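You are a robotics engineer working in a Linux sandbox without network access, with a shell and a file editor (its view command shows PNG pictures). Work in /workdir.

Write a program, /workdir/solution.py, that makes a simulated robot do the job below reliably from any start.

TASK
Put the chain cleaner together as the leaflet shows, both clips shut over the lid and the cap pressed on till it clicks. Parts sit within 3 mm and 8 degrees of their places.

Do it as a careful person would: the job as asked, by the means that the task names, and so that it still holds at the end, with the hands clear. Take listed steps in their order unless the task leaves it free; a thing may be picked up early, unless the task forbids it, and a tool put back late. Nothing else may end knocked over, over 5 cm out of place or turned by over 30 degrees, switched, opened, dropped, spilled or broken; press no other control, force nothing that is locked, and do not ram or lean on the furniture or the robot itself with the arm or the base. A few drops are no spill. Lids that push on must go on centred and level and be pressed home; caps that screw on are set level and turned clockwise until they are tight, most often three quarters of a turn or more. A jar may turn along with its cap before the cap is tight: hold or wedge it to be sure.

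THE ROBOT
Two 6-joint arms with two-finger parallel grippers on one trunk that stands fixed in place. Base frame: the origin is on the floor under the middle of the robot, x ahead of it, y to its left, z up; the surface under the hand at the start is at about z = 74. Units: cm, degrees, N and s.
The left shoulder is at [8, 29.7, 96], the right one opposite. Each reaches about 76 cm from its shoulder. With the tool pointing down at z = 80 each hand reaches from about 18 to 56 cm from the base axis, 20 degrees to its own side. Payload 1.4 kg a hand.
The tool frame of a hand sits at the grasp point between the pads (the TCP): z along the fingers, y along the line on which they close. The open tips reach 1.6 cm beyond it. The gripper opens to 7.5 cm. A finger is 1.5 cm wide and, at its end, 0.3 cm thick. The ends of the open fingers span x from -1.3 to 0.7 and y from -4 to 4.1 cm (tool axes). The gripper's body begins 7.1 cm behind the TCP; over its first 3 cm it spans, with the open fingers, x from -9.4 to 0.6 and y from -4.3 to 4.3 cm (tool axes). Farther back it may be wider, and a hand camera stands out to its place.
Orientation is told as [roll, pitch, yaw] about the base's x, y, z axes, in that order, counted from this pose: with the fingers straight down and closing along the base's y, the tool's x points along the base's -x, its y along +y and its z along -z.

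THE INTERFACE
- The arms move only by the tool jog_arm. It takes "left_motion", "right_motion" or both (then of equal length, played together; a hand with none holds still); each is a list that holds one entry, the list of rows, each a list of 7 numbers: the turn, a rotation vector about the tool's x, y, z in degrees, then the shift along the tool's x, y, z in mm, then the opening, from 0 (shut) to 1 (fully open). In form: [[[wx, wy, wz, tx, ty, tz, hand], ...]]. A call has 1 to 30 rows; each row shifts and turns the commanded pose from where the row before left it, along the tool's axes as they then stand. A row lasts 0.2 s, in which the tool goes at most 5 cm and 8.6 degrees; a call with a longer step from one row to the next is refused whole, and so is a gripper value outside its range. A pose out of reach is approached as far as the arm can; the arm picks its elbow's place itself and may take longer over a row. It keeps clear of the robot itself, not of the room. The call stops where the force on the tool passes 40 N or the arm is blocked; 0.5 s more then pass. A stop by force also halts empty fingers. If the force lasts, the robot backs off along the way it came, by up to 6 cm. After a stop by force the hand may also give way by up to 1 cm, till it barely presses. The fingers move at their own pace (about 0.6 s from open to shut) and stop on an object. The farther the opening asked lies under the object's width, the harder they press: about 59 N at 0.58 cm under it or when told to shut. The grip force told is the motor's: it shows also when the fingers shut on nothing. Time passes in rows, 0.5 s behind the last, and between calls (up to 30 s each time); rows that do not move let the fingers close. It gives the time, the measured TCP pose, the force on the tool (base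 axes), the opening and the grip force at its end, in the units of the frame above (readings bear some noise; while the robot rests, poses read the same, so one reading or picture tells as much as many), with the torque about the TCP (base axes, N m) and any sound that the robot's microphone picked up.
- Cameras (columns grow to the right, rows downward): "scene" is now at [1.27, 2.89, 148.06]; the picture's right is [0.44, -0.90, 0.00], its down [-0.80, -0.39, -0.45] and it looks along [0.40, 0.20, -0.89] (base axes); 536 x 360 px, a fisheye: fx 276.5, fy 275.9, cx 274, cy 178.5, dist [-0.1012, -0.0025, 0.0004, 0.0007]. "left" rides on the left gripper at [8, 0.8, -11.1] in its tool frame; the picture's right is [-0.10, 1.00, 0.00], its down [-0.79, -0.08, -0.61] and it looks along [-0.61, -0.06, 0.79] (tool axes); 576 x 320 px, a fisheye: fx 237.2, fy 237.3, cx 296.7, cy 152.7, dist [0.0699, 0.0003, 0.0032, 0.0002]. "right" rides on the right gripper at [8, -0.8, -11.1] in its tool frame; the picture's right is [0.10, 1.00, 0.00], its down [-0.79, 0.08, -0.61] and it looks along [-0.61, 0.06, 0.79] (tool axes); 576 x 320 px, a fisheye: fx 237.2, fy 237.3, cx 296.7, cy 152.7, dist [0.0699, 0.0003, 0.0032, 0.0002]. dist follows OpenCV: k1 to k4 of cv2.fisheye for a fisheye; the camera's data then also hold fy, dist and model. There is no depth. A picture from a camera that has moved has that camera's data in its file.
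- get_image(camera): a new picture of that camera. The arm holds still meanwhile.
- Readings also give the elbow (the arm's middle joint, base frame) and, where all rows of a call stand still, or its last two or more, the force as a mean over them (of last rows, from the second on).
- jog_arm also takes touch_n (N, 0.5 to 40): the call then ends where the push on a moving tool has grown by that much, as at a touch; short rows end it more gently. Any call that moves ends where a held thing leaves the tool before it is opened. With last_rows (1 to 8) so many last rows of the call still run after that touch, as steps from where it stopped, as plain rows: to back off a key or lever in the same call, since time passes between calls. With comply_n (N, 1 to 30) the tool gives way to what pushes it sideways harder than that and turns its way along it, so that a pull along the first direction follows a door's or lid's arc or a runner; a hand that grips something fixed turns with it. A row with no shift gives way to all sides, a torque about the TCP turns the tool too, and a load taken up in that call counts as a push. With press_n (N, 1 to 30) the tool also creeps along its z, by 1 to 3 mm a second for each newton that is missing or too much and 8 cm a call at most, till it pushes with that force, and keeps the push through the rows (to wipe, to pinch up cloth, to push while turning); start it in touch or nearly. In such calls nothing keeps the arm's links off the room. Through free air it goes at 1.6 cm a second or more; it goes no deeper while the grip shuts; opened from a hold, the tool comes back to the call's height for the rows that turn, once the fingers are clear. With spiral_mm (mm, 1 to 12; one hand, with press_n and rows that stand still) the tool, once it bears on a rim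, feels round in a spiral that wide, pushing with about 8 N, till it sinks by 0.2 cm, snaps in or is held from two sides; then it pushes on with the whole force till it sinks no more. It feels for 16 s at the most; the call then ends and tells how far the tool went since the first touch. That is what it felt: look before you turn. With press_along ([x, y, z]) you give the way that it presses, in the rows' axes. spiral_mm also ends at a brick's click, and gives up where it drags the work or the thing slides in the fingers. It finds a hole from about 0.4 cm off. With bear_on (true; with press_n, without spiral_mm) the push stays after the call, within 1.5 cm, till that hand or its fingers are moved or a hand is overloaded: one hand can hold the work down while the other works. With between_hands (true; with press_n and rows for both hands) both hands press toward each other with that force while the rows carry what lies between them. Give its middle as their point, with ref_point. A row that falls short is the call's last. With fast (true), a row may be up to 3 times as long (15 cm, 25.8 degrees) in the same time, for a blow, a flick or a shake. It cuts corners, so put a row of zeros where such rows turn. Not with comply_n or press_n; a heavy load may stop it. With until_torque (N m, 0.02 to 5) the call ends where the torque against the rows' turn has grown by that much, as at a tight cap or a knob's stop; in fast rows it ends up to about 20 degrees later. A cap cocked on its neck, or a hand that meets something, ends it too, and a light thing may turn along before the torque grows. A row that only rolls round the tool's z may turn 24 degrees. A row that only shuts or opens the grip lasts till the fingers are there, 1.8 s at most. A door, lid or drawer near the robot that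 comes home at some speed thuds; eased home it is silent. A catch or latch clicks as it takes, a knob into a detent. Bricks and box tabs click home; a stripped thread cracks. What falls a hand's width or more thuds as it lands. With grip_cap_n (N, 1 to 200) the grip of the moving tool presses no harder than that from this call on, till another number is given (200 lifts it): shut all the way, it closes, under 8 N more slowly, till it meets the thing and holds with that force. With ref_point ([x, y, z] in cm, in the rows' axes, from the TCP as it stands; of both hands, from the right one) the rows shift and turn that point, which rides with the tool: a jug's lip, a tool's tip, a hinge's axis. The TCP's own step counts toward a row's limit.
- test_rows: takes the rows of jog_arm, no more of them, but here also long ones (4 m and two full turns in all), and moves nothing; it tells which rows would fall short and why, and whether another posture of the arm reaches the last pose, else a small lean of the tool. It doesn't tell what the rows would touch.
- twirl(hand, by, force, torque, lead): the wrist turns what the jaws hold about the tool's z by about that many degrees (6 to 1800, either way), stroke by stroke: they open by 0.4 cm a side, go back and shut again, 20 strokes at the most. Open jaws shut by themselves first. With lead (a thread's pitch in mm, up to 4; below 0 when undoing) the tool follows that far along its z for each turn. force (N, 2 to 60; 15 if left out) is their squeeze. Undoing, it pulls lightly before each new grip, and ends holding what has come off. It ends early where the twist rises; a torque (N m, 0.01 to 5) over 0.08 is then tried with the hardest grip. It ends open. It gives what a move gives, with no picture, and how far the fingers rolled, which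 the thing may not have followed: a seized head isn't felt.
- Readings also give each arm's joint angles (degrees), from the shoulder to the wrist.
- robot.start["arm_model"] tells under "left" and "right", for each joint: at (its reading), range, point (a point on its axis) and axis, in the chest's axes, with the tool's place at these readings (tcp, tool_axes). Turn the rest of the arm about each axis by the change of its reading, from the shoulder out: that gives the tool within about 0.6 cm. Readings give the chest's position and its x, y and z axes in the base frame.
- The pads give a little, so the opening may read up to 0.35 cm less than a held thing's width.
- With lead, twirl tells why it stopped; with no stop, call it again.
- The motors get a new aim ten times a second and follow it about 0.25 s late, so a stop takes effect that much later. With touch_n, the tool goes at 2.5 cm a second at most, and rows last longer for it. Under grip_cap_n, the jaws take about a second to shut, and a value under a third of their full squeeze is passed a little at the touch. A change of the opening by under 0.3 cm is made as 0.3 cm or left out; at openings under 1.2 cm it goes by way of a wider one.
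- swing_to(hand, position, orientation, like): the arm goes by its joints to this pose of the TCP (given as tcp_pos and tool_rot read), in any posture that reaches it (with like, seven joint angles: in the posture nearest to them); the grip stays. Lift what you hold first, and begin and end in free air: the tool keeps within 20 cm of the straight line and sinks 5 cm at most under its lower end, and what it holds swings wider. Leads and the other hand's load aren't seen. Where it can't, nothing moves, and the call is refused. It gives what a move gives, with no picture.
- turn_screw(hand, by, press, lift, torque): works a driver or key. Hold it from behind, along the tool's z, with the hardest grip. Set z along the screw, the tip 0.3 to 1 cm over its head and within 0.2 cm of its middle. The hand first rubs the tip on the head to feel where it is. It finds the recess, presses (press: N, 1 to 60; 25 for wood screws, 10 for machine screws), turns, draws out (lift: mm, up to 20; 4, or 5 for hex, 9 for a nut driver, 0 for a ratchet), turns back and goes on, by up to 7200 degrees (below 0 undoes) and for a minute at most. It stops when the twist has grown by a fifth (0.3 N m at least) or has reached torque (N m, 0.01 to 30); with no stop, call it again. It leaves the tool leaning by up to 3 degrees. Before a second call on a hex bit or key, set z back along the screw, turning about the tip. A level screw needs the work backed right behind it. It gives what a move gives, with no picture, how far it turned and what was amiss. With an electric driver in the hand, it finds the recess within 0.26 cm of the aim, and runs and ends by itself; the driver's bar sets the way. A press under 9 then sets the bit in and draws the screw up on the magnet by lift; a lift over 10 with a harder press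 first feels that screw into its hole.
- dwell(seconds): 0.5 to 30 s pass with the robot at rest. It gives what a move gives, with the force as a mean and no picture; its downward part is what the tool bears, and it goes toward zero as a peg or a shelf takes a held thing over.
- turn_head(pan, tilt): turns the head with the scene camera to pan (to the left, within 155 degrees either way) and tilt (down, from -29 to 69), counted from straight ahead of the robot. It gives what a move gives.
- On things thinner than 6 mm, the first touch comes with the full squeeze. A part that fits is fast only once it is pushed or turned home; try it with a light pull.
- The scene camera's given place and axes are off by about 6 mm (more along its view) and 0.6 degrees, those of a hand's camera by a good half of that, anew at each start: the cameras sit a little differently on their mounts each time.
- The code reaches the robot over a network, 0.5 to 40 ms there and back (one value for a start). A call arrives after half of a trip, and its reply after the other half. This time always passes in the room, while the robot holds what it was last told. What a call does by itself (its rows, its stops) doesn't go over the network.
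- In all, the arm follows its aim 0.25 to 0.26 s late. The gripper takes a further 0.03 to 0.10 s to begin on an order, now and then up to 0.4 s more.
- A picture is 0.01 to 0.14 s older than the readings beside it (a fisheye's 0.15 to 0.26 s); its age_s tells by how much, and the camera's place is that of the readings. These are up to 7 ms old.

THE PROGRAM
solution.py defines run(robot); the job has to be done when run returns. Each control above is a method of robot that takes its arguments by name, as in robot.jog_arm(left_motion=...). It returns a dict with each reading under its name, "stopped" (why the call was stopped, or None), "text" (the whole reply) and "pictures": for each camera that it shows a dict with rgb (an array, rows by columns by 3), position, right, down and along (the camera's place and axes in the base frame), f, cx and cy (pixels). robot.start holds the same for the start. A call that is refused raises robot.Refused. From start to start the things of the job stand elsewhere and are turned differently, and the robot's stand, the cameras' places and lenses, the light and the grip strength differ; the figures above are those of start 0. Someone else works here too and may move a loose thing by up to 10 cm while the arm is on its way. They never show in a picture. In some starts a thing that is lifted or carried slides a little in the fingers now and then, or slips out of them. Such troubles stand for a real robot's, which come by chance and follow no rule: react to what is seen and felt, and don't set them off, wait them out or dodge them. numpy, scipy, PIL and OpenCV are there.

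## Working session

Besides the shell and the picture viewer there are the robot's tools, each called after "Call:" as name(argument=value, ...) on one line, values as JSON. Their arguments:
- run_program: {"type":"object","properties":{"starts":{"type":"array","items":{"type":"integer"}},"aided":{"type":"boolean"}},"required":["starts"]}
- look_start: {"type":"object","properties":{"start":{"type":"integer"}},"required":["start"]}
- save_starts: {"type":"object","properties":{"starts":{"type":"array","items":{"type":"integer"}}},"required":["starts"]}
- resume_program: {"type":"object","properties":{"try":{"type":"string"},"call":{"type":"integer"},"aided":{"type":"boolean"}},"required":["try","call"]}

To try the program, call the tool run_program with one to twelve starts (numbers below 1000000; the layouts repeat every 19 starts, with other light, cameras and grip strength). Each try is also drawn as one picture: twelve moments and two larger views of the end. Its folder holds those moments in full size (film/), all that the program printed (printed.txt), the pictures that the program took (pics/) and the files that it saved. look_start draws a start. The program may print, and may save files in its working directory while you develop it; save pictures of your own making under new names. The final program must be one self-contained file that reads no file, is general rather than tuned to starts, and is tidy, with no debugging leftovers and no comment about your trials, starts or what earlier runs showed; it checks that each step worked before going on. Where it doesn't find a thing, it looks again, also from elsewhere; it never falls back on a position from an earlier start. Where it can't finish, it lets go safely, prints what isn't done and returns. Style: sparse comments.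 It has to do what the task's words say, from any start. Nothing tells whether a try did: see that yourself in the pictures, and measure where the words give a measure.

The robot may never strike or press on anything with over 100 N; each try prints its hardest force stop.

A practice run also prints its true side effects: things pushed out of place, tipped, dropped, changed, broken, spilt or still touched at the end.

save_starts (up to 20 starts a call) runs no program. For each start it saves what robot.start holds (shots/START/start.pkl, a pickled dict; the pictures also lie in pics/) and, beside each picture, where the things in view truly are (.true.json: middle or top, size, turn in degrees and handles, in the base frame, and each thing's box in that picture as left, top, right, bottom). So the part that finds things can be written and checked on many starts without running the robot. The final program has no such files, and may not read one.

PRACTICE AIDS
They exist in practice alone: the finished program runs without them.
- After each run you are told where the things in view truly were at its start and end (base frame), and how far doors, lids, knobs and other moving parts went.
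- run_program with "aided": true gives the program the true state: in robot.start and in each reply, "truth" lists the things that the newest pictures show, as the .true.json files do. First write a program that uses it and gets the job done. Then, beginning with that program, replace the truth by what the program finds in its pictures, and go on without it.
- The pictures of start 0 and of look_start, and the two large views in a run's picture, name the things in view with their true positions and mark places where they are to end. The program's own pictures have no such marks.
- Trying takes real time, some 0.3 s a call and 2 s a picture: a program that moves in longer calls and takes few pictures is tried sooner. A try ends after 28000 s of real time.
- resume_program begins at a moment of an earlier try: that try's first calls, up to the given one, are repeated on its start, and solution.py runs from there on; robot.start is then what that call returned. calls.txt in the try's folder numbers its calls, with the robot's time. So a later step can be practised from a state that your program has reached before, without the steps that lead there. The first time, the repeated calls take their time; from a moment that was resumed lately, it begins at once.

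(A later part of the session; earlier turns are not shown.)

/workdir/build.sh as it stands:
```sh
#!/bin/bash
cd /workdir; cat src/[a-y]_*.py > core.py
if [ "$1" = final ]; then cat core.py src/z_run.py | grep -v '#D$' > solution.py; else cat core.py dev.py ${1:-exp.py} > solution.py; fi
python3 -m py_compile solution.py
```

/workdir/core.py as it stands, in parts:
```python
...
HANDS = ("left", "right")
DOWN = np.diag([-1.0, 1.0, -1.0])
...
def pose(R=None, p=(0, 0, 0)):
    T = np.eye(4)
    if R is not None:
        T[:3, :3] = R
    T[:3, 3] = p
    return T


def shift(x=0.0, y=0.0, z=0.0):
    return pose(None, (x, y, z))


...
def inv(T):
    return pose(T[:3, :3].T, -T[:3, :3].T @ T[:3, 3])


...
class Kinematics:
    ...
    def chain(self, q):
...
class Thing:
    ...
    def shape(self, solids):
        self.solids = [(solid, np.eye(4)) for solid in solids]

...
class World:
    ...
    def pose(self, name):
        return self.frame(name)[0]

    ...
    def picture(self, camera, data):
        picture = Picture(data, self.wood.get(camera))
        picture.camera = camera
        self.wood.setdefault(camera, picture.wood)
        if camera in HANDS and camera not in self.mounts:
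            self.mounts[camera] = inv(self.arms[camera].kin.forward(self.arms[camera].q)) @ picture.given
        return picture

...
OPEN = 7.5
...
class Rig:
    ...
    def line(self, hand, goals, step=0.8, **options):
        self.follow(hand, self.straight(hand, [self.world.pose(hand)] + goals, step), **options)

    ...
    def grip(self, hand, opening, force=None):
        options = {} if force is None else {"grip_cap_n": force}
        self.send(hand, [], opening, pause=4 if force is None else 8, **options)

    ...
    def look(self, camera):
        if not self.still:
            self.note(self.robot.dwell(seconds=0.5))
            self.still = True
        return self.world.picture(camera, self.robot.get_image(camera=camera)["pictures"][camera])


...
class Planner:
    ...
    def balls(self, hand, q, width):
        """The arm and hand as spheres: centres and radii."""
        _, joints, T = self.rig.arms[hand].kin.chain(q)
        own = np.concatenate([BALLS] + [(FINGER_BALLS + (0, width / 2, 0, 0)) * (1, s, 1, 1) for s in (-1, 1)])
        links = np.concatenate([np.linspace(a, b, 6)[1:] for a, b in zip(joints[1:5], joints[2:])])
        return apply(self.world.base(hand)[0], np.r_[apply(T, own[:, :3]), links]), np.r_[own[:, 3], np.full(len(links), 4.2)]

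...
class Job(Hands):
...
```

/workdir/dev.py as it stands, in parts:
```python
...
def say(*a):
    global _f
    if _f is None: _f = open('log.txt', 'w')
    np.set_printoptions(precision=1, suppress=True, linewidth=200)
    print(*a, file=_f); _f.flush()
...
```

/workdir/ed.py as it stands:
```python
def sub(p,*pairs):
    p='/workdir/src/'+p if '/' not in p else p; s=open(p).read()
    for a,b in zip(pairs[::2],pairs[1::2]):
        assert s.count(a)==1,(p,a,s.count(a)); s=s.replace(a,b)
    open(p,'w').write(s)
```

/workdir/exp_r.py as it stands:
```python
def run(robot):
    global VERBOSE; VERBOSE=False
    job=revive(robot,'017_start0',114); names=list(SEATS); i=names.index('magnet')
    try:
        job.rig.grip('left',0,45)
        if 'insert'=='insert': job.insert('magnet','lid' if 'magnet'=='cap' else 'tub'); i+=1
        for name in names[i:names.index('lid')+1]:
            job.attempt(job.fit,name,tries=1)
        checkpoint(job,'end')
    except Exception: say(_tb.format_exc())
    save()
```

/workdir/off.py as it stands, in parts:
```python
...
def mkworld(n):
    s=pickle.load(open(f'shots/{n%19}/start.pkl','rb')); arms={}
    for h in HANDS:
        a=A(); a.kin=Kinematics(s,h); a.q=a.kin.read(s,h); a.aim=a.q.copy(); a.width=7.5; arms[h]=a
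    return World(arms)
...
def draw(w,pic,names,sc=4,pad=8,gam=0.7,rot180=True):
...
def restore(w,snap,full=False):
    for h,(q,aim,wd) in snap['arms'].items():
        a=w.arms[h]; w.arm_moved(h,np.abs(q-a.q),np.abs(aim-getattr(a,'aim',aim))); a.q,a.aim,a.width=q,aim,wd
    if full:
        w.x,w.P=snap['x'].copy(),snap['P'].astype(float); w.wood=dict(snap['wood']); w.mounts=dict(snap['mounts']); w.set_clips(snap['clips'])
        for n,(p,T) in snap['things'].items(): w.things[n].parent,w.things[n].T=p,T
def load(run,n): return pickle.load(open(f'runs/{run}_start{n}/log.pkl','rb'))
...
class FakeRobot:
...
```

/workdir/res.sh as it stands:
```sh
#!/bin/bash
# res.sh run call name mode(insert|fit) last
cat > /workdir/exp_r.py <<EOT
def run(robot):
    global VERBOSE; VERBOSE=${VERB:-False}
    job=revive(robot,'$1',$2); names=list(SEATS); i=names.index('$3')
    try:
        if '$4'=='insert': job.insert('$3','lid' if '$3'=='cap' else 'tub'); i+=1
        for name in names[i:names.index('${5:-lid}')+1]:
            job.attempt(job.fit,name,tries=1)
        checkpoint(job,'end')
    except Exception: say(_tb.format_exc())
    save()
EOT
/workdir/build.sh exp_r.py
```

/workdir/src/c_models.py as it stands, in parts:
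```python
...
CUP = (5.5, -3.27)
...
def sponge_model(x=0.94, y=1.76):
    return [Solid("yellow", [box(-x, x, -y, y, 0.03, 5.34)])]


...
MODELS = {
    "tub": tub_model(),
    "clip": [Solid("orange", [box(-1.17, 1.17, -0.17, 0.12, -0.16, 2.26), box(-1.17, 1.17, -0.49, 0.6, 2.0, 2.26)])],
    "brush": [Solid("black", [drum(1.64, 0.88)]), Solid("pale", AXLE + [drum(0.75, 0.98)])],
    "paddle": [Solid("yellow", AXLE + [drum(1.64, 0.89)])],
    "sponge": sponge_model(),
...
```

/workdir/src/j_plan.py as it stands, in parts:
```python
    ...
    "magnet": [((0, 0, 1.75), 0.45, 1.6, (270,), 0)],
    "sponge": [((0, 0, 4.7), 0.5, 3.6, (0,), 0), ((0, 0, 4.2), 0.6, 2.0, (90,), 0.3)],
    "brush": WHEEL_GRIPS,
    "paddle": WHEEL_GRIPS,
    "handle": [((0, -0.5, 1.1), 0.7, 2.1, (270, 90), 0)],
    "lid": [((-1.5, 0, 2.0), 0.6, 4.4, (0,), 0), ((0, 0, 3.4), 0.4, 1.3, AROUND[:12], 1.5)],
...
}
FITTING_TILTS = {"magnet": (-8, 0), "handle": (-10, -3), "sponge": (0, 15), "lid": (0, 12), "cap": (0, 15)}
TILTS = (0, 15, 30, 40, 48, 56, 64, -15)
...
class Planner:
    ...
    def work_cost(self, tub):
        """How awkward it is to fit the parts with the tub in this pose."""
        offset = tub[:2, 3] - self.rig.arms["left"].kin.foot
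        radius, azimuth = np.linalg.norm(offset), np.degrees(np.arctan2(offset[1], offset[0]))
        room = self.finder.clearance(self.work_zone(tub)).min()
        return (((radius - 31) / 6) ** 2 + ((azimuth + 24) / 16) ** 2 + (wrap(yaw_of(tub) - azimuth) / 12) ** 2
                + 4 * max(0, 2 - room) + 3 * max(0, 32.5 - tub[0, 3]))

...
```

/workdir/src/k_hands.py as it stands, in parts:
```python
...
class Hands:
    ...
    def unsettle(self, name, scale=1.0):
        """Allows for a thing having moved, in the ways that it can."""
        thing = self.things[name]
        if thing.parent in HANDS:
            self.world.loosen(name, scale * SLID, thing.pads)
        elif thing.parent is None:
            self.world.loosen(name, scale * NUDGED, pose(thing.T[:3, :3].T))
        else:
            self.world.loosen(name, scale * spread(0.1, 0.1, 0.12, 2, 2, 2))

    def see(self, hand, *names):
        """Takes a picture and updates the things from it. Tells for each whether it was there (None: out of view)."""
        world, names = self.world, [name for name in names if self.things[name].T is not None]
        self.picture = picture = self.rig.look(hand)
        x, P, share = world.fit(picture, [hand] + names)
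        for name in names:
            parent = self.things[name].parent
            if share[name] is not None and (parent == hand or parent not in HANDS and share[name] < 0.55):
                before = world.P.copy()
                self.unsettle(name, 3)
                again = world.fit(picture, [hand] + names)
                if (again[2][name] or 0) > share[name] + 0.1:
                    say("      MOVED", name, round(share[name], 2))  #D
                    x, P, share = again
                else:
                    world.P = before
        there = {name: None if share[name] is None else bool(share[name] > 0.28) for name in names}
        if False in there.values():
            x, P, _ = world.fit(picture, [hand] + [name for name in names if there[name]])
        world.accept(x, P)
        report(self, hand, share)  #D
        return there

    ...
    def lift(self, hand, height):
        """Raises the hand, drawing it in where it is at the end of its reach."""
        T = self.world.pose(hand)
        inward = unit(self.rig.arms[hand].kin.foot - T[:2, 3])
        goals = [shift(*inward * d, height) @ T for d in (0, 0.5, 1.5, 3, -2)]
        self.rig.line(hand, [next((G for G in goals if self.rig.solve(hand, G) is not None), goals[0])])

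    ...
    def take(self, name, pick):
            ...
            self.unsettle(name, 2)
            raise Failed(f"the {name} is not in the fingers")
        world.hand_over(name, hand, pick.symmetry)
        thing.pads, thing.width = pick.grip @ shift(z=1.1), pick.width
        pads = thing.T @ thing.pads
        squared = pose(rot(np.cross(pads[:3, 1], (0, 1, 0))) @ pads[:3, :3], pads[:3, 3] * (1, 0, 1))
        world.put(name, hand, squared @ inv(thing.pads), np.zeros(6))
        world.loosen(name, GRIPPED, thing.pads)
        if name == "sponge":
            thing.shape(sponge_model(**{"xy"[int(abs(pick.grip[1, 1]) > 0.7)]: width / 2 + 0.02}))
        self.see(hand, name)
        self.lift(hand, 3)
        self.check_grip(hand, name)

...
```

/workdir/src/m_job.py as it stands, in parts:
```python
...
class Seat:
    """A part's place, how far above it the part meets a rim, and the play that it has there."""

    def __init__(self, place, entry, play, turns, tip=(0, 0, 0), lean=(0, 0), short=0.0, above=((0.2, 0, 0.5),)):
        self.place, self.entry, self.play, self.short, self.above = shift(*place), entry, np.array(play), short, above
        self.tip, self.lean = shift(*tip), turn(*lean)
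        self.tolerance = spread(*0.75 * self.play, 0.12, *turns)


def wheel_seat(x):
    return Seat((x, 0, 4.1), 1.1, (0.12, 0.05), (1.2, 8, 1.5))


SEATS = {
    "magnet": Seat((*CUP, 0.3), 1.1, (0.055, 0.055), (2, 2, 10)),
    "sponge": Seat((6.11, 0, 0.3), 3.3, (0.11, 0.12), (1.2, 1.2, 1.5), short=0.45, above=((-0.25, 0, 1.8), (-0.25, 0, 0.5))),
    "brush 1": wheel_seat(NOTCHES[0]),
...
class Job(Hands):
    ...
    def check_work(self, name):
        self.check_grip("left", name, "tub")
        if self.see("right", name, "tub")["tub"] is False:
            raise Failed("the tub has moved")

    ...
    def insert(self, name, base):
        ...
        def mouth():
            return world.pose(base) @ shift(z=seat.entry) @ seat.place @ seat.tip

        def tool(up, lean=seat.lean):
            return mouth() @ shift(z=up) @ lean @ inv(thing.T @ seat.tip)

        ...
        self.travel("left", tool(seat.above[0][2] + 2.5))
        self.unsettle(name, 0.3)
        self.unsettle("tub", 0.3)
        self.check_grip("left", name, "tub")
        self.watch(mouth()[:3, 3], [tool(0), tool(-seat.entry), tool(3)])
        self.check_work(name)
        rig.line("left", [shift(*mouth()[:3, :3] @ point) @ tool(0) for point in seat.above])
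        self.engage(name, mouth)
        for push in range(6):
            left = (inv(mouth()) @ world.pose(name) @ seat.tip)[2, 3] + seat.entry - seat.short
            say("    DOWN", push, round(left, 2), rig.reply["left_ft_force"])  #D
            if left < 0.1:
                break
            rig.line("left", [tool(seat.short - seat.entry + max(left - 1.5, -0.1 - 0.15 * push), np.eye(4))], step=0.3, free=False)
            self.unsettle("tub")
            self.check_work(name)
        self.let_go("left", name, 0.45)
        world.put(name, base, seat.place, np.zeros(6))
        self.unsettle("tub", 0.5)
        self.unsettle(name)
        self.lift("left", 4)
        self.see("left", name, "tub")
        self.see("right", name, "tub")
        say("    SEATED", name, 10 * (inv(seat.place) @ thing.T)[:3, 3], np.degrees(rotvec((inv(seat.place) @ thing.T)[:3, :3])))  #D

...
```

```bash
cd /workdir && cat off.py && sed -n '1,200p' runs/022_start0/log.txt | cut -c1-150 | tail -75; ls runs/022_start0
```

```text
import time,pickle,sys,importlib
from core import *
import core
np.set_printoptions(precision=2,suppress=True,linewidth=190)
class A: pass
def mkworld(n):
    s=pickle.load(open(f'shots/{n%19}/start.pkl','rb')); arms={}
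    for h in HANDS:
        a=A(); a.kin=Kinematics(s,h); a.q=a.kin.read(s,h); a.aim=a.q.copy(); a.width=7.5; arms[h]=a
    return World(arms)
def replay(run,n,w):
    for e in pickle.load(open(f'runs/{run}_start{n}/log.pkl','rb')):
        if e[0]=='go':
            a=w.arms[e[1]]; q=a.kin.read(e[3],e[1]); u=a.kin.inverse(e[2])
            if u is None or np.abs(u-q).max()>4: u=q
            w.arm_moved(e[1],np.abs(q-a.q),np.abs(u-a.aim)); a.q,a.aim=q,u; a.width=e[3][e[1]+'_gripper_width']
        elif e[0]=='pic': yield w.picture(e[1],e[2]),e[4]
TR={'cleaner tub':'tub','round magnet':'magnet','sponge':'sponge','brush':'brush','paddle':'paddle','cleaner lid':'lid','black handle':'handle','filler':'cap'}
def truth(lay):
    out={};b=0
    for t in lay:
        for k,v in TR.items():
            if k in t['name']:
                if v=='brush': b+=1; v=f'brush {b}'
                T=shift(*t['centre'][:2],74+REST.get(KINDS[v],0))@turn(z=t['yaw'])
                out[v]=T@shift(y=1.1) if v=='tub' else T
    return out
LAY=pickle.load(open('lay.pkl','rb'))
def draw(w,pic,names,sc=4,pad=8,gam=0.7,rot180=True):
    cam=w.camera(pic)[0]; B=w.bodies(); im=cv2.resize((255*(pic.rgb[...,::-1]/255.).clip(0,1)**gam).astype(np.uint8),None,fx=sc,fy=sc,interpolation=cv2.INTER_CUBIC); U=[]
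    for k,b in enumerate(B):
        if b[0] in names and b[1].colour:
            p,o,ol=w.visible(pic,cam,B,k); uv=pic.project(apply(inv(cam)@b[2],p)); U.append(uv)
            for u,l in zip((uv+.5)*sc-.5,ol): cv2.circle(im,(int(round(u[0])),int(round(u[1]))),1 if sc>3 else 0,(0,255,0) if l else (0,200,255),-1)
    U=np.concatenate(U) if U else []
    if len(U) and pad is not None:
        a=(np.maximum(U.min(0)-pad,0).astype(int)*sc).astype(int); b=((U.max(0)+pad).astype(int)*sc).astype(int); im=im[a[1]:b[1],a[0]:b[0]]
    elif pad is not None: return im[:0]
    return cv2.rotate(im,cv2.ROTATE_180) if rot180 and pic.camera!='scene' else im
from geo import sheet

def restore(w,snap,full=False):
    for h,(q,aim,wd) in snap['arms'].items():
        a=w.arms[h]; w.arm_moved(h,np.abs(q-a.q),np.abs(aim-getattr(a,'aim',aim))); a.q,a.aim,a.width=q,aim,wd
    if full:
        w.x,w.P=snap['x'].copy(),snap['P'].astype(float); w.wood=dict(snap['wood']); w.mounts=dict(snap['mounts']); w.set_clips(snap['clips'])
        for n,(p,T) in snap['things'].items(): w.things[n].parent,w.things[n].T=p,T
def load(run,n): return pickle.load(open(f'runs/{run}_start{n}/log.pkl','rb'))
def pics(run,n,w,full=False):
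    for e in load(run,n):
        if e[0]=='pic':
            restore(w,e[3],full); yield w.picture(e[1],e[2]),e[4],e[5]
def survey(n):
    return [e for e in pickle.load(open(f"runs/{'006' if n<10 else '007'}_start{n}/log.pkl",'rb')) if e[0]=='pic']
core.say=lambda *a:None
class FakeRobot:
    def __init__(s,n): s.start=pickle.load(open(f'shots/{n%19}/start.pkl','rb'))
      [153] r tub 0.94 err [-6.1 -2.9 -0.1] -0.7
    DOWN 2 0.24 [-4.1, 2.5, 1.7]
      [155] l tub 0.63 err [-6.1 -2.7 -0.1] -0.7
      [156] r tub 0.92 err [-6.  -2.8 -0.1] -0.7
    DOWN 3 0.24 [-5.5, 4.0, 2.9]
      [158] l tub 0.63 err [-6.1 -3.2 -0.1] -0.8
      [159] r tub 0.94 err [-6.  -3.2 -0.1] -0.8
    DOWN 4 0.24 [-2.0, 2.2, 3.6]
      [161] l tub 0.66 err [-6.  -2.9 -0.1] -0.7
      [162] r tub 0.95 err [-5.9 -2.8 -0.1] -0.7
    DOWN 5 0.24 [-1.2, 0.7, 4.8]
      [164] l tub 0.61 err [-6.  -2.6 -0.1] -0.7
      [165] r tub 0.95 err [-5.9 -2.7 -0.1] -0.7
      [168] l magnet 0.75 tub 0.71 rel.err [-0.1 -0.9 -1. ] 0.8 true [-0.3 -0.2  1. ] y40 t0
      [169] r magnet 0.86 tub 0.85 rel.err [ 0.3 -0.4  0. ] 0.8 true [-0.3 -0.2  1. ] y40 t0
    SEATED magnet [0.3 0.1 1.1] [ 0.  -0.2  0.1]
STEP fit ('sponge',) 0
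  <checkpoint 169 >
      [174] l sponge 0.94 tub 0.88 brush 1 0.92 cap 0.93 err [-4.7 -5.4 -0. ] -1.4
      [176] l sponge 0.90 tub 0.91 brush 1 0.85 cap 0.93 err [-4.7 -5.   0. ] -1.2
      [178] l sponge 0.86 tub 0.82 brush 1 0.85 cap 0.91 err [-4.8 -4.7  0. ] -1.1
    took sponge width 2.53 8.1
      [180] l sponge 0.93 err [-5.7 -4.2 -0.4] -0.4
      [182] l sponge 0.91 err [-5.4 -3.8 -0.2] -0.3
  <checkpoint 182 insert>
      MOVED sponge 0.35
      [185] l sponge 0.70 tub 0.75 rel.err [ 2.2 -0.6 -2.6] 0.2 true [-1.9 -1.  74. ] y0 t0
      view (np.float64(4.454143195165456), array([ 52.9,  27.6, 121.6,  -0.4,  60.2, -69.9]), array([  19. , -278. ,   20.6,   38.3,   14.1,  -28.2]))
      [188] l sponge 0.70 tub 0.75 rel.err [ 2.3 -0.5 -2.7] 0.3 true [-1.9 -1.  74. ] y0 t0
      [189] r sponge 0.88 tub 0.81 rel.err [ 0.5 -0.5  0.5] 0.3 true [-1.9 -1.  74. ] y0 t0
      [191] l sponge 0.61 tub 0.79 rel.err [ 0.7 -0.5 -0.2] 1.0 true [-1.9 -1.  39. ] y-1 t1
      [192] r sponge 0.85 tub 0.79 rel.err [ 0.8 -0.5 -0.3] 1.1 true [-1.9 -1.  39. ] y-1 t1
      [195] l sponge 0.62 tub 0.71 rel.err [0.3 0.1 0.2] 1.1 true [ 0.4 -1.  36. ] y-1 t1
      [196] r sponge 0.90 tub 0.80 rel.err [0.2 0.1 0.3] 1.1 true [ 0.4 -1.  36. ] y-1 t1
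    HOP sponge 0 6 [0. 0.] [ 0.4 -0.1 -7. ]
      [204] l sponge 0.51 tub 0.75 rel.err [ 0.3 -0.3  0. ] 0.3 true [ 0.2  0.1 26. ] y0 t0
      [205] r sponge 0.92 tub 0.79 rel.err [ 0.3 -0.4  0. ] 0.3 true [ 0.2  0.1 26. ] y0 t0
    IN? [ 0.3 -0.2 -6.9]
    DOWN 0 2.16 [1.1, -0.3, -0.5]
      [207] l sponge 0.55 tub 0.76 rel.err [ 0.7 -1.  -0.8] -0.0 true [-0.3  1.  12. ] y0 t1
      [208] r sponge 0.75 tub 0.83 rel.err [ 0.6 -1.  -0.7] -0.0 true [-0.3  1.  12. ] y0 t1
    DOWN 1 0.68 [-0.8, 1.4, -1.3]
      MOVED sponge 0.35
      [210] l sponge 0.61 tub 0.72 rel.err [ 3.5 -1.  -3.2] -0.0 true [-0.3  1.   2. ] y0 t1
      [211] r tub 0.82 err [-5.6 -4.4 -0.2] -0.1
    DOWN 2 -0.57 [-1.5, 1.4, -0.3]
      MOVED sponge 0.14
      [214] l sponge 0.30 tub 0.06 rel.err [-0.2 -1.2 -2.2] 0.4 true [0.2 0.1 2. ] y0 t0
      [215] r sponge 0.00 tub 0.11 rel.err [ 0.3 -2.1 -2.2] 0.4 true [-0.3  1.   2. ] y0 t0
    SEATED sponge [-0.  -0.3 -0.2] [1.4 0.  0.4]
STEP fit ('brush 1',) 0
  <checkpoint 215 >
      [219] l brush 1 0.01 brush 2 0.85 err [-5.1 -5.3  0.5] -0.3
    LOST brush 1
  FAILED the brush 1 is not where it was
  <checkpoint 219 failed>
Traceback (most recent call last):
  File "solution.py", line 1821, in run
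    job.attempt(job.fit,name,tries=1)
    ~~~~~~~~~~~^^^^^^^^^^^^^^^^^^^^^^
  File "solution.py", line 1724, in attempt
    return step(*arguments)
  File "solution.py", line 1707, in fit
    self.fetch(name)
    ~~~~~~~~~~^^^^^^
  File "solution.py", line 1609, in fetch
    return self.take(name, picks[0])
           ~~~~~~~~~^^^^^^^^^^^^^^^^
  File "solution.py", line 1428, in take
    self.confirm(hand, name)
    ~~~~~~~~~~~~^^^^^^^^^^^^
  File "solution.py", line 1409, in confirm
    raise Failed(f"the {name} is not where it was")
<run_path>.Failed: the brush 1 is not where it was

calls.txt
check.pkl
film
film.png
log.pkl
log.txt
pics
printed.txt
solution.py
```

```bash
cd /workdir && export OMP_NUM_THREADS=1 OPENBLAS_NUM_THREADS=1 && python3 show.py 022 0 brush_1,tub,+60 3 219 && cp tmp/s.png tmp/s1.png && cat > t30.py <<'E'
from off import *
w=mkworld(0)
for e in load('022',0):
    if e[0]=='pic' and e[5] in (182,185):
        restore(w,e[3],True); w.things['sponge'].shape(sponge_model(y=1.285)); pic=w.picture(e[1],e[2])
        im=draw(w,pic,['sponge'],sc=5,pad=20); cv2.imwrite(f'tmp/a{e[5]}.png',im)
a,b=[cv2.imread(f'tmp/a{k}.png') for k in (182,185)]; H=max(a.shape[0],b.shape[0])
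cv2.imwrite('tmp/s2.png',np.hstack([np.pad(i,((0,H-i.shape[0]),(0,4),(0,0))) for i in (a,b)]))
E
python3 t30.py
```

```text
(no output)
```

View /workdir/tmp/s1.png

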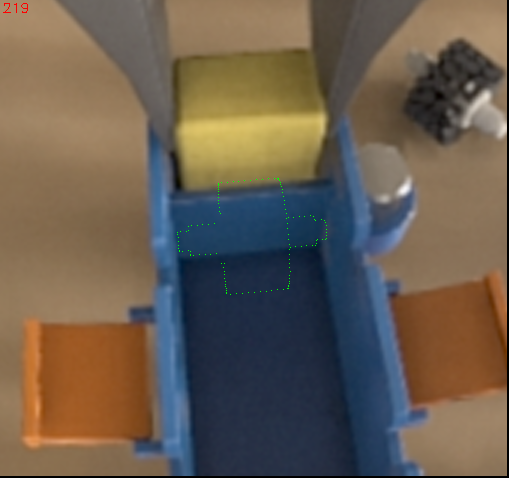

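View /workdir/tmp/s2.png

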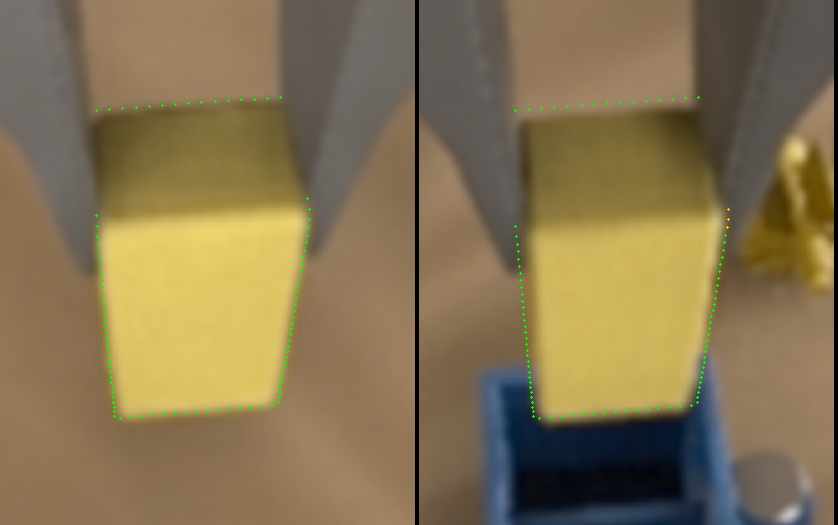

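```bash
cd /workdir && export OMP_NUM_THREADS=1 OPENBLAS_NUM_THREADS=1 && python3 - <<'E'
from off import *
for e in load('022',0):
    if e[0]=='go' and e[4]>176: print(e[4],e[1],e[2]['left_gripper_width'],e[2]['left_grasp_force'],end=' | ')
E
```

```text
177 jog_arm 5.24 0.1 | 179 jog_arm 2.53 8.1 | 181 jog_arm 2.53 8.2 | 183 jog_arm 2.37 10.7 | 184 jog_arm 2.37 11.0 | 187 jog_arm 2.37 10.9 | 190 jog_arm 2.37 10.9 | 193 jog_arm 2.37 11.2 | 194 jog_arm 2.37 10.5 | 197 jog_arm 2.37 10.9 | 198 jog_arm 2.37 10.7 | 199 jog_arm 2.37 10.4 | 200 jog_arm 2.37 10.9 | 201 jog_arm 2.37 11.0 | 202 jog_arm 2.37 10.8 | 203 jog_arm 2.37 10.7 | 206 jog_arm 2.37 10.3 | 209 jog_arm 2.37 10.6 | 212 jog_arm 3.13 0.0 | 213 jog_arm 3.13 0.1 | 218 jog_arm 3.13 0.1 | 
```

```bash
cd /workdir && python3 - <<'E'
from ed import sub
sub('j_plan.py','"sponge": [((0, 0, 4.7), 0.5, 3.6, (0,), 0)','"sponge": [((0, 0, 4.85), 0.45, 3.6, (0,), 0)')
sub('k_hands.py',
'''        self.picture = picture = self.rig.look(hand)
''','''        self.picture = picture = self.rig.look(hand)
        sponge = self.things["sponge"]
        sizes = {"xy"[int(abs(sponge.T[1, 1]) > 0.7)]: self.rig.arms[sponge.parent].width / 2 + 0.02} if sponge.parent in HANDS else {}
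        sponge.shape(sponge_model(**sizes) if sizes else MODELS["sponge"])
''',
'''        if name == "sponge":
            thing.shape(sponge_model(**{"xy"[int(abs(pick.grip[1, 1]) > 0.7)]: width / 2 + 0.02}))
''','',
'''        thing = self.things[name]
        thing.shape(MODELS[thing.kind]) if name == "sponge" else None
        self.rig.grip(hand, min(OPEN, thing.width + 2 * gap))
''','''        opening = min(OPEN, self.things[name].width + 2 * gap)
        for _ in range(4):
            self.rig.grip(hand, opening)
            if self.rig.arms[hand].width > opening - 0.25:
                return
            say("    WEDGED", self.rig.arms[hand].width)  #D
            self.rig.grip(hand, self.rig.arms[hand].width - 0.35)
            self.lift(hand, 0.3)
''')
sub('m_job.py',
'short=0.0, above=((0.2, 0, 0.5),)):','floor=0.0, above=((0.2, 0, 0.5),)):',
'self.place, self.entry, self.play, self.short, self.above = shift(*place), entry, np.array(play), short, above',
'self.place, self.entry, self.play, self.floor, self.above = shift(*place), entry, np.array(play), floor, above',
'Seat((x, 0, 4.1), 1.1, (0.12, 0.05), (1.2, 8, 1.5))','Seat((x, 0, 4.1), 0.97, (0.12, 0.05), (1.2, 8, 1.5), floor=4.9)',
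'Seat((*CUP, 0.3), 1.1,','Seat((*CUP, 0.35), 1.05,',
'short=0.45,','floor=5.05,',
'''        for push in range(6):
            left = (inv(mouth()) @ world.pose(name) @ seat.tip)[2, 3] + seat.entry - seat.short
            say("    DOWN", push, round(left, 2), rig.reply["left_ft_force"])  #D
            if left < 0.1:
                break
            rig.line("left", [tool(seat.short - seat.entry + max(left - 1.5, -0.1 - 0.15 * push), np.eye(4))], step=0.3, free=False)
            self.unsettle("tub")
            self.check_work(name)
''','''        before = np.inf
        for push in range(6):
            height = (inv(mouth()) @ world.pose(name) @ seat.tip)[2, 3]
            tips = (inv(world.pose(base)) @ world.pose("left") @ shift(z=1.6))[2, 3] - seat.floor
            left = min(height + seat.entry, tips)
            say("    DOWN", push, round(height + seat.entry, 2), round(tips, 2), rig.reply["left_ft_force"])  #D
            if left < 0.12 or left < 0.3 and before - left < 0.04:
                break
            step = min(left + 0.1 + 0.15 * push, max(1.5, left / 2), tips)
            rig.line("left", [tool(height - step, np.eye(4))], step=0.3, free=False)
            self.unsettle("tub")
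            self.check_work(name)
            before = left
''')
E
sed -i 's/^        if t.parent in HANDS and k == .sponge.*$//' dev.py
./res.sh 022_start0 169 sponge fit lid; grep -n "tries=1" exp_r.py
```

```text
7:            job.attempt(job.fit,name,tries=1)
```

Call:
resume_program(try="022_start0", call=169, aided=true)

```text
start 0: the program ran to its end; ended at 536 s after 199 calls; force stops 0; side effects: cc handle is still touched; picture: runs/023_start0/film.png
truly, at the start (base frame, cm): blue cleaner tub middle [35.6, 14.5, 76.4], turned 1.0 degrees; round magnet middle [36.9, -6.6, 75.1], turned 162.0 degrees; yellow sponge middle [43.8, 22.3, 76.7], turned 58.0 degrees; brush wheel middle [55.5, 6.9, 75.6], turned 132.0 degrees; paddle wheel middle [41.3, 5.8, 75.6], turned -117.0 degrees; brush wheel middle [50.1, 13.8, 75.6], turned -174.0 degrees; clear cleaner lid middle [47.4, -9.5, 75.8], turned -118.0 degrees; black handle middle [34.4, 28.0, 75.1], turned 6.0 degrees; orange filler cap middle [35.3, 8.2, 74.6], turned -102.0 degrees; back orange clip middle [36.4, 19.6, 77.6], turned to 80.0 degrees (shut 0.0, open 80.0); front orange clip middle [36.5, 11.6, 77.6], turned to 80.0 degrees (shut 0.0, open 80.0); twenty-one tooth sprocket middle [23.9, -24.6, 77.7], turned -107.0 degrees; sixteen tooth sprocket middle [35.1, -24.4, 77.7], turned -119.0 degrees; thirteen tooth sprocket middle [44.5, -25.2, 77.7], turned -112.0 degrees; scrap tray middle [47.2, 40.8, 75.1], turned -90.0 degrees; fifteen tooth sprocket middle [34.1, -34.4, 77.7], turned -83.0 degrees
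truly, at the end (base frame, cm): blue cleaner tub middle [32.3, 15.5, 76.4], turned -29.0 degrees; round magnet middle [36.0, 10.9, 75.5], turned 11.0 degrees; yellow sponge middle [38.2, 13.5, 77.1], turned -29.0 degrees; brush wheel middle [35.3, 15.1, 78.1], turned 151.0 degrees; paddle wheel middle [31.8, 17.0, 78.1], turned -28.0 degrees; brush wheel middle [28.4, 18.8, 78.1], turned 151.0 degrees; clear cleaner lid middle [47.4, -9.5, 75.8], turned -118.0 degrees; black handle middle [25.6, 12.7, 80.5], turned -29.0 degrees; orange filler cap middle [41.7, 31.2, 74.6], turned -16.0 degrees; front orange clip middle [31.6, 12.6, 77.6], turned to 80.7 degrees (shut 0.0, open 80.0); sixteen tooth sprocket middle [35.1, -24.4, 77.7], turned -119.0 degrees; twenty-one tooth sprocket middle [23.9, -24.6, 77.7], turned -107.0 degrees; leaflet middle [75.0, 9.1, 87.3], turned -95.0 degrees; scrap tray middle [47.2, 40.8, 75.1], turned -90.0 degrees; fifteen tooth sprocket middle [34.1, -34.4, 77.7], turned -83.0 degrees; sprocket board middle [33.7, -35.0, 76.0], turned -90.0 degrees
truly, parts that move: back orange clip turns from 0 (shut) to 80 (open) degrees: 80 at the start, 80 to 80.3 on the way, 80.3 at the end; front orange clip turns from 0 (shut) to 80 (open) degrees: 80 at the start, 80 to 80.7 on the way, 80.7 at the end
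```

```bash
cd /workdir; grep -v '\] l .*rel.err\|identify\|view' runs/023_start0/log.txt | cut -c1-130
```

```text
STEP fit ('sponge',) 0
  <checkpoint 169 >
      [174] l sponge 0.95 tub 0.87 brush 1 0.91 cap 0.89 err [-4.7 -5.4 -0. ] -1.4
      [176] l sponge 0.81 tub 0.87 brush 1 0.83 cap 0.93 err [-4.8 -5.   0. ] -1.2
      [178] l sponge 0.88 tub 0.80 brush 1 0.81 cap 0.89 err [-4.8 -4.7  0. ] -1.1
    took sponge width 2.53 7.9
      [180] l sponge 0.94 err [-4.9 -4.3 -0.3] -0.1
      [182] l sponge 0.91 err [-5.  -3.6 -0.2] -0.0
  <checkpoint 182 insert>
      [189] r sponge 0.94 tub 0.77 rel.err [ 0.2 -0.7 -0. ] 0.5 true [-1.  -0.5 76. ] y0 t0
      [192] r sponge 0.88 tub 0.79 rel.err [ 0.  -0.2 -0.1] 0.9 true [-1.4  0.3 37. ] y-1 t0
      [197] r sponge 0.87 tub 0.77 rel.err [-0.  -0.8  0.3] 0.3 true [ 0.6  1.5 36. ] y0 t0
    HOP sponge 0 2 [0. 0.] [-0.8 -0.  -6.1]
      [202] r sponge 0.92 tub 0.76 rel.err [-0.1 -0.7 -0.2] -0.6 true [-0.3  1.  27. ] y1 t1
    IN? [-0.6  0.2 -6.2]
    DOWN 0 2.68 2.46 [1.2, -1.0, 0.4]
      [205] r sponge 0.78 tub 0.76 rel.err [ 0.1 -1.1 -0.4] -0.6 true [ 0.6  1.5 13. ] y1 t0
    DOWN 1 1.26 1.04 [-0.2, 0.1, -0.1]
      [208] r tub 0.79 err [-5.3 -4.  -0.1] -0.0
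    DOWN 2 0.17 -0.04 [1.1, -1.2, 0.0]
      [212] r sponge 0.89 tub 0.77 rel.err [-0.7 -0.2 -0.2] -0.4 true [1.1 0.6 1. ] y0 t0
    SEATED sponge [-0.   0.6  0.8] [ 0.1  0.8 -0.4]
STEP fit ('brush 1',) 0
  <checkpoint 212 >
      [216] l brush 1 0.89 brush 2 0.80 err [-5.1 -5.   0.5] -0.2
      [218] l brush 1 0.80 brush 2 0.85 err [-5.2 -5.2  0.5] -0.3
      [220] l brush 1 0.57 paddle 0.80 brush 2 0.77 err [-5.2 -5.4 -0.5] 0.7
    took brush 1 width 1.93 17.5
      [227] l brush 1 0.77 err [-5.6 -5.3  0.2] -0.2
      [229] l brush 1 0.81 err [-4.6 -5.3 -0.1] -0.1
  <checkpoint 229 insert>
      [241] r brush 1 0.90 tub 0.77 rel.err [ 0.2 -0.9 -0.2] -0.3 true [-0.6 -0.2 37. ] y0 t0
      [244] r brush 1 0.87 tub 0.76 rel.err [-0.1 -0.1  0.6] 0.2 true [ 1.6 -0.1 13. ] y0 t0
      [249] r brush 1 0.84 tub 0.80 rel.err [ 0.1 -0.1  0.1] -0.2 true [ 1.6 -0.1 12. ] y1 t0
    HOP brush 1 0 0 [0. 0.] [-0.2  0.3 -5.3]
      [252] r brush 1 0.80 tub 0.71 rel.err [0.1 0.6 0.4] -0.1 true [-0.1 -1.   4. ] y1 t1
    IN? [-0.  -0.4 -5.3]
    DOWN 0 0.44 0.64 [1.6, -0.8, -1.3]
      [255] r brush 1 0.70 tub 0.72 rel.err [0.3 0.4 0.2] -0.3 true [-0.1 -1.  -0. ] y0 t0
    DOWN 1 0.02 0.23 [-1.0, 0.6, -0.5]
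      [259] r brush 1 0.80 tub 0.77 rel.err [0.4 0.3 0.2] 0.1 true [-0.1 -1.  -0. ] y0 t0
    SEATED brush 1 [ 0.3 -0.9  0.2] [0.7 0.2 0.1]
STEP fit ('paddle',) 0
  <checkpoint 259 >
      route left -0.8 39 -6.1
      [270] l paddle 0.80 tub 0.80 err [-5.6 -6.   0.5] -0.4
      [272] l paddle 0.86 tub 0.81 err [-5.6 -6.   0.5] -0.3
      [274] l paddle 0.79 tub 0.67 err [-5.6 -6.   0.5] -0.2
    took paddle width 1.93 17.7
      [277] l paddle 0.83 err [-6.  -5.6  0.4] -0.2
      [279] l paddle 0.83 err [-5.5 -5.1 -0.5] -0.0
  <checkpoint 279 insert>
      [286] r paddle 0.58 tub 0.74 rel.err [0.3 0.4 0. ] -0.3 true [-2.9 -0.4 39. ] y0 t1
      [289] r paddle 0.56 tub 0.75 rel.err [0.2 0.1 0.1] -0.9 true [ 1.6 -0.2 13. ] y1 t0
      [291] r paddle 0.54 tub 0.72 rel.err [0.1 0.1 0.1] -0.9 true [ 1.6 -0.2 13. ] y1 t0
    HOP paddle 0 0 [0. 0.] [-0.3 -1.  -5.8]
      [294] r paddle 0.48 tub 0.72 rel.err [ 0.4 -0.   0.1] -1.0 true [-0.6 -0.3  4. ] y1 t1
    IN? [-0.3 -0.3 -5.7]
    DOWN 0 0.4 0.43 [0.3, -0.3, -1.1]
      [297] r paddle 0.41 tub 0.74 rel.err [0.5 0.1 0.1] -1.2 true [-0.6 -0.3 -0. ] y1 t0
    DOWN 1 0.01 0.03 [-0.9, 0.8, -1.2]
      [301] r paddle 0.50 tub 0.70 rel.err [ 0.9 -0.   0.1] 0.7 true [-0.6 -0.3 -0. ] y1 t0
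    SEATED paddle [ 0.2 -0.3  0. ] [2.8 0.1 1.7]
STEP fit ('brush 2',) 0
  <checkpoint 301 >
      [308] l brush 2 0.69 err [-6.1 -5.7  0.5] 1.4
      [310] l brush 2 0.68 err [-6.2 -5.8  0.5] 1.5
      [312] l brush 2 0.50 err [-6.5 -5.9  0.5] 1.5
    took brush 2 width 1.93 17.8
      [315] l brush 2 0.50 err [-6.4 -6.2  0.8] 0.5
      [317] l brush 2 0.60 err [-5.2 -5.8  0.6] 0.5
  <checkpoint 317 insert>
      route left -0.1 32 1.1
      [332] r brush 2 0.61 tub 0.79 rel.err [-0.2  0.5 -0.1] 0.4 true [-0.3  0.9 37. ] y0 t16
      [335] r brush 2 0.66 tub 0.81 rel.err [-0.4 -0.4 -0.1] -0.1 true [ 1.4  1.9 14. ] y0 t16
      [338] r brush 2 0.66 tub 0.80 rel.err [-0.2 -0.4  0.2] 1.0 true [ 1.1  0.5 12. ] y-1 t16
    HOP brush 2 0 0 [0. 0.] [-1.1 -0.2 -4.8]
      [341] r brush 2 0.51 tub 0.80 rel.err [ 0.3 -0.4  0.8] 0.9 true [-1.2  0.4  4. ] y-1 t17
    IN? [-0.9  0.1 -5. ]
    DOWN 0 0.47 0.51 [1.4, -1.0, -1.2]
      [344] r brush 2 0.60 tub 0.75 rel.err [-0.7 -0.   0.9] 0.2 true [0.2 0.  1. ] y0 t16
    DOWN 1 0.18 0.21 [-0.6, -0.3, 0.1]
      [347] r brush 2 0.58 tub 0.71 rel.err [ 0.4 -0.4  0.7] 0.2 true [-1.2  0.4 -0. ] y0 t16
    DOWN 2 0.06 0.08 [-0.5, 0.6, 0.1]
      [351] r brush 2 0.73 tub 0.78 rel.err [-0.2 -0.2  0.5] 0.3 true [ 0.2  0.  -0. ] y0 t30
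    SEATED brush 2 [-0.  -0.1  0.5] [ 1.1 -0.1  0.3]
STEP fit ('handle',) 0
  <checkpoint 351 >
      [355] l handle 0.81 err [-6.2 -2.9  0.5] -0.2
      [357] l handle 0.81 err [-6.2 -3.   0.5] -0.3
      [359] l handle 0.58 err [-6.2 -2.8  0.5] -0.1
    took handle width 2.14 34.2
      [362] l handle 0.57 err [-5.5 -2.5 -0.4] -0.4
      [364] l handle 0.74 err [-5.1 -3.2  0.1] -0.5
  <checkpoint 364 insert>
   [368] jog_arm None left hand out of reach, approached as far as the arm can: row 11 (row 11: the arm would meet the robot's bod
  FAILED the left arm stopped: out of reach
  <checkpoint 368 failed>
Traceback (most recent call last):
  File "solution.py", line 1831, in run
    job.attempt(job.fit,name,tries=1)
    ~~~~~~~~~~~^^^^^^^^^^^^^^^^^^^^^^
  File "solution.py", line 1735, in attempt
    return step(*arguments)
  File "solution.py", line 1719, in fit
    self.insert(name, "lid" if name == "cap" else "tub")
    ~~~~~~~~~~~^^^^^^^^^^^^^^^^^^^^^^^^^^^^^^^^^^^^^^^^^
  File "solution.py", line 1685, in insert
    self.travel("left", tool(seat.above[0][2] + 2.5))
    ~~~~~~~~~~~^^^^^^^^^^^^^^^^^^^^^^^^^^^^^^^^^^^^^^
  File "solution.py", line 1361, in travel
    self.rig.follow(hand, path, opening)
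    ~~~~~~~~~~~~~~~^^^^^^^^^^^^^^^^^^^^^
  File "solution.py", line 841, in follow
    self.send(hand, aims + [aim] * 3 + [np.where(moved, command(at, arm.lag.mean(0)), aim)], opening, 1, **options)
    ~~~~~~~~~^^^^^^^^^^^^^^^^^^^^^^^^^^^^^^^^^^^^^^^^^^^^^^^^^^^^^^^^^^^^^^^^^^^^^^^^^^^^^^^^^^^^^^^^^^^^^^^^^^^^^^
  File "solution.py", line 798, in send
    raise Stopped(f"the {hand} arm stopped: {self.reply['stopped'] or 'out of reach'}")
<run_path>.Stopped: the left arm stopped: out of reach
```

```bash
cd /workdir && grep '\[368\]' runs/023_start0/log.txt; export OMP_NUM_THREADS=1 OPENBLAS_NUM_THREADS=1 && python3 - <<'E'
from off import *
for e in load('023',0):
    if e[0]=='go' and e[4]>362: print(e[4],e[1],e[2]['left_tcp_pos'],e[2]['left_tool_rot'],e[2]['left_joint angles'],e[3]['left'])
E
ls runs/023_start0/film
```

```text
   [368] jog_arm None left hand out of reach, approached as far as the arm can: row 11 (row 11: the arm would meet the robot's body; short by 0.3 cm and 0.0 degrees)
363 jog_arm [31.71, 52.03, 78.62] [2.0, 8.4, 57.8] [-42.7, 43.7, 0.0, 92.0, 52.9, 89.7, 15.0] [-42.592  43.596  91.604  52.94   89.805  15.134]
367 jog_arm [29.99, 15.5, 86.44] [2.7, 9.4, -93.2] [43.3, 16.6, 0.0, 115.0, 52.4, 99.0, -49.8] [ 58.938  19.32  124.819  39.02  100.962 -62.367]
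368 jog_arm [25.38, 11.0, 81.64] [1.7, 11.4, -122.1] [59.3, 19.2, 0.0, 125.4, 39.1, 100.9, -62.5] [ 58.938  19.32  124.819  39.02  100.962 -62.367]
00_188s.png
01_211s.png
02_236s.png
03_249s.png
04_279s.png
05_311s.png
06_347s.png
07_387s.png
08_430s.png
09_454s.png
10_504s.png
11_536s.png
```

View /workdir/runs/023_start0/film.png

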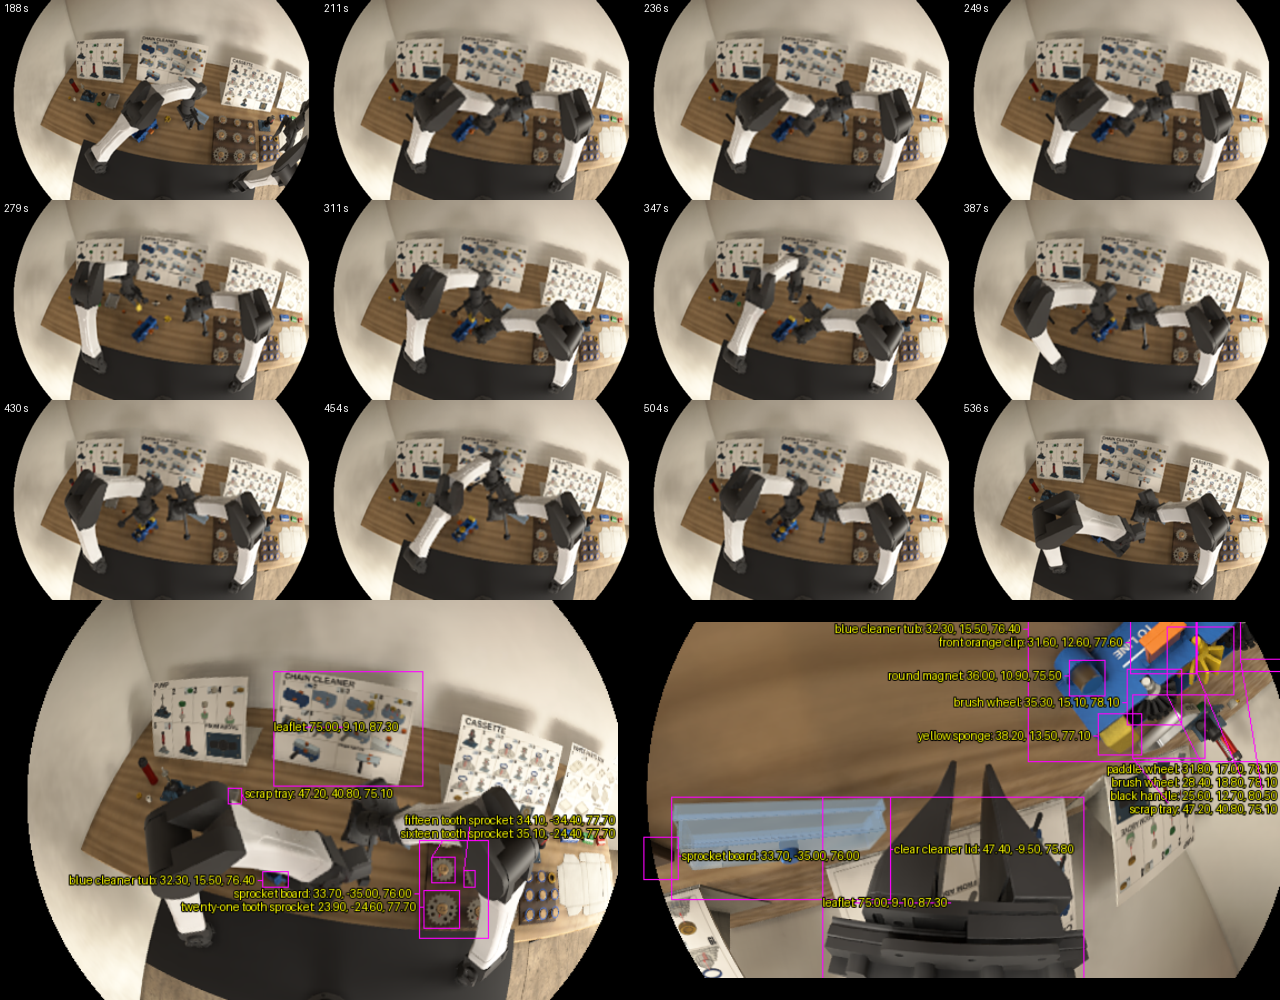

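```bash
cd /workdir && export OMP_NUM_THREADS=1 OPENBLAS_NUM_THREADS=1 && python3 - <<'E'
from off import *
job=Job(FakeRobot(0))
q=np.array([59.3,19.2,125.4,39.1,100.9,-62.5])
c,r=job.planner.balls('left',q,2.1)
print(np.c_[c,r,c[:,0]-r])
k=job.rig.arms['left'].kin; print(k.low,k.high,k.foot); print(k.chain(q)[1])
E
cat exp_self.py | head -30; ls runs/01[5-9]* runs/02[01]* | head -40
```

```text
[[ 28.203  16.177  95.038   2.4    25.803]
 [ 25.659  12.103  94.072   2.2    23.459]
 [ 21.883   5.911  90.064   5.2    16.683]
 [ 21.166   5.08   95.454   4.2    16.966]
 [ 24.466  11.809  80.703   0.9    23.566]
 [ 23.582  10.88   82.382   1.6    21.982]
 [ 22.405  10.506  85.535   2.2    20.205]
 [ 21.186   8.146  84.499   2.     19.186]
 [ 18.673   4.769  85.074   2.1    16.573]
 [ 26.578  10.472  80.778   0.9    25.678]
 [ 26.032   9.33   82.469   1.6    24.432]
 [ 26.037   8.208  85.664   2.2    23.837]
 [ 24.48    6.062  84.616   2.     22.48 ]
 [ 22.474   2.364  85.208   2.1    20.374]
 [  7.906  26.805 100.987   4.2     3.706]
 [  8.792  25.312 105.974   4.2     4.592]
 [  9.678  23.818 110.96    4.2     5.478]
 [ 10.564  22.325 115.947   4.2     6.364]
 [ 11.451  20.832 120.934   4.2     7.251]
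 [ 13.399  17.551 117.634   4.2     9.199]
 [ 15.347  14.27  114.334   4.2    11.147]
 [ 17.296  10.989 111.035   4.2    13.096]
 [ 19.244   7.708 107.735   4.2    15.044]
 [ 21.192   4.426 104.435   4.2    16.992]
 [ 21.547   3.831 102.907   4.2    17.347]
 [ 21.902   3.236 101.38    4.2    17.702]
 [ 22.257   2.64   99.852   4.2    18.057]
 [ 22.611   2.045  98.324   4.2    18.411]
 [ 22.966   1.449  96.796   4.2    18.766]
 [ 22.655   2.233  96.155   4.2    18.455]
 [ 22.343   3.018  95.513   4.2    18.143]
 [ 22.032   3.802  94.872   4.2    17.832]
 [ 21.72    4.586  94.231   4.2    17.52 ]
 [ 21.409   5.37   93.589   4.2    17.209]]
[-148.  -88.    2.  -88.    2. -118.] [173. 118. 175.  88. 178. 118.] [ 6.   30.02]
[[  6.     30.02   91.91 ]
 [  7.019  28.298  96.   ]
 [ 11.451  20.832 120.934]
 [ 21.192   4.426 104.435]
 [ 22.966   1.449  96.796]
 [ 21.409   5.37   93.589]]
def run(robot):
    job=begin(robot); rig=job.rig; rng=np.random.default_rng(1); out=[]
    for h in HANDS: rig.follow(h, rig.joint_path(h,[PARK]), OPEN)
    for h,q0 in (('left',np.array([0,15,95,65,90,0.])),('right',np.array([0,15,95,65,90,0.]))):
        rig.follow(h, rig.joint_path(h,[q0]), OPEN); arm=rig.arms[h]; kin=arm.kin; n=0
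        while n<(260 if h=='left' else 140):
            T=shift(*rng.uniform((8,-15,75),(30,55,88)))@turn(z=rng.uniform(-170,170))@turn(y=rng.uniform(-30,30),x=rng.uniform(-15,15))@pose(DOWN)
            if h=='right': T[1,3]-=35
            q=kin.inverse(T,1)
            if q is None: continue
            n+=1; Q=np.linspace(arm.aim,q,31); P=[kin.forward(x) for x in Q]
            rows=[[*map(float,np.r_[np.degrees(rotvec(s[:3,:3])),10*s[:3,3]]),1.0] for s in (inv(a)@b for a,b in zip(P,P[1:]))]
            r=robot.test_rows(**{h+'_motion':[rows]}); out.append((h,Q,r['text']))
        rig.follow(h, rig.joint_path(h,[PARK]), OPEN)
    _pk.dump(out,open('self.pkl','wb'))
    try: say(len(open('/workdir/NOTES.md').read()))
    except Exception as e: say(e)
    say({h:(a.kin.low,a.kin.high) for h,a in rig.arms.items()})
runs/015_start0:
calls.txt
film
film.png
log.pkl
log.txt
pics
printed.txt
solution.py

runs/016_start0:
calls.txt
film
film.png
log.txt
pics
printed.txt
self.pkl
solution.py

runs/017_start0:
calls.txt
check.pkl
film
film.png
log.pkl
log.txt
pics
printed.txt
solution.py

runs/018_start0:
calls.txt
check.pkl
film
film.png
log.pkl
log.txt
pics
printed.txt
```

```bash
cd /workdir && python3 - <<'E'
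from ed import sub
sub('j_plan.py','"handle": [((0, -0.5, 1.1), 0.7, 2.1, (270, 90), 0)]','"handle": [((0, 0.3, 1.1), 0.7, 2.1, (270, 90), 0)]',
'"handle": (-10, -3)','"handle": (-3, 5)',
'3 * max(0, 32.5 - tub[0, 3])','3 * max(0, 35.5 - tub[0, 3])')
E
./res.sh 023_start0 351 handle fit lid
```

```text
(no output)
```

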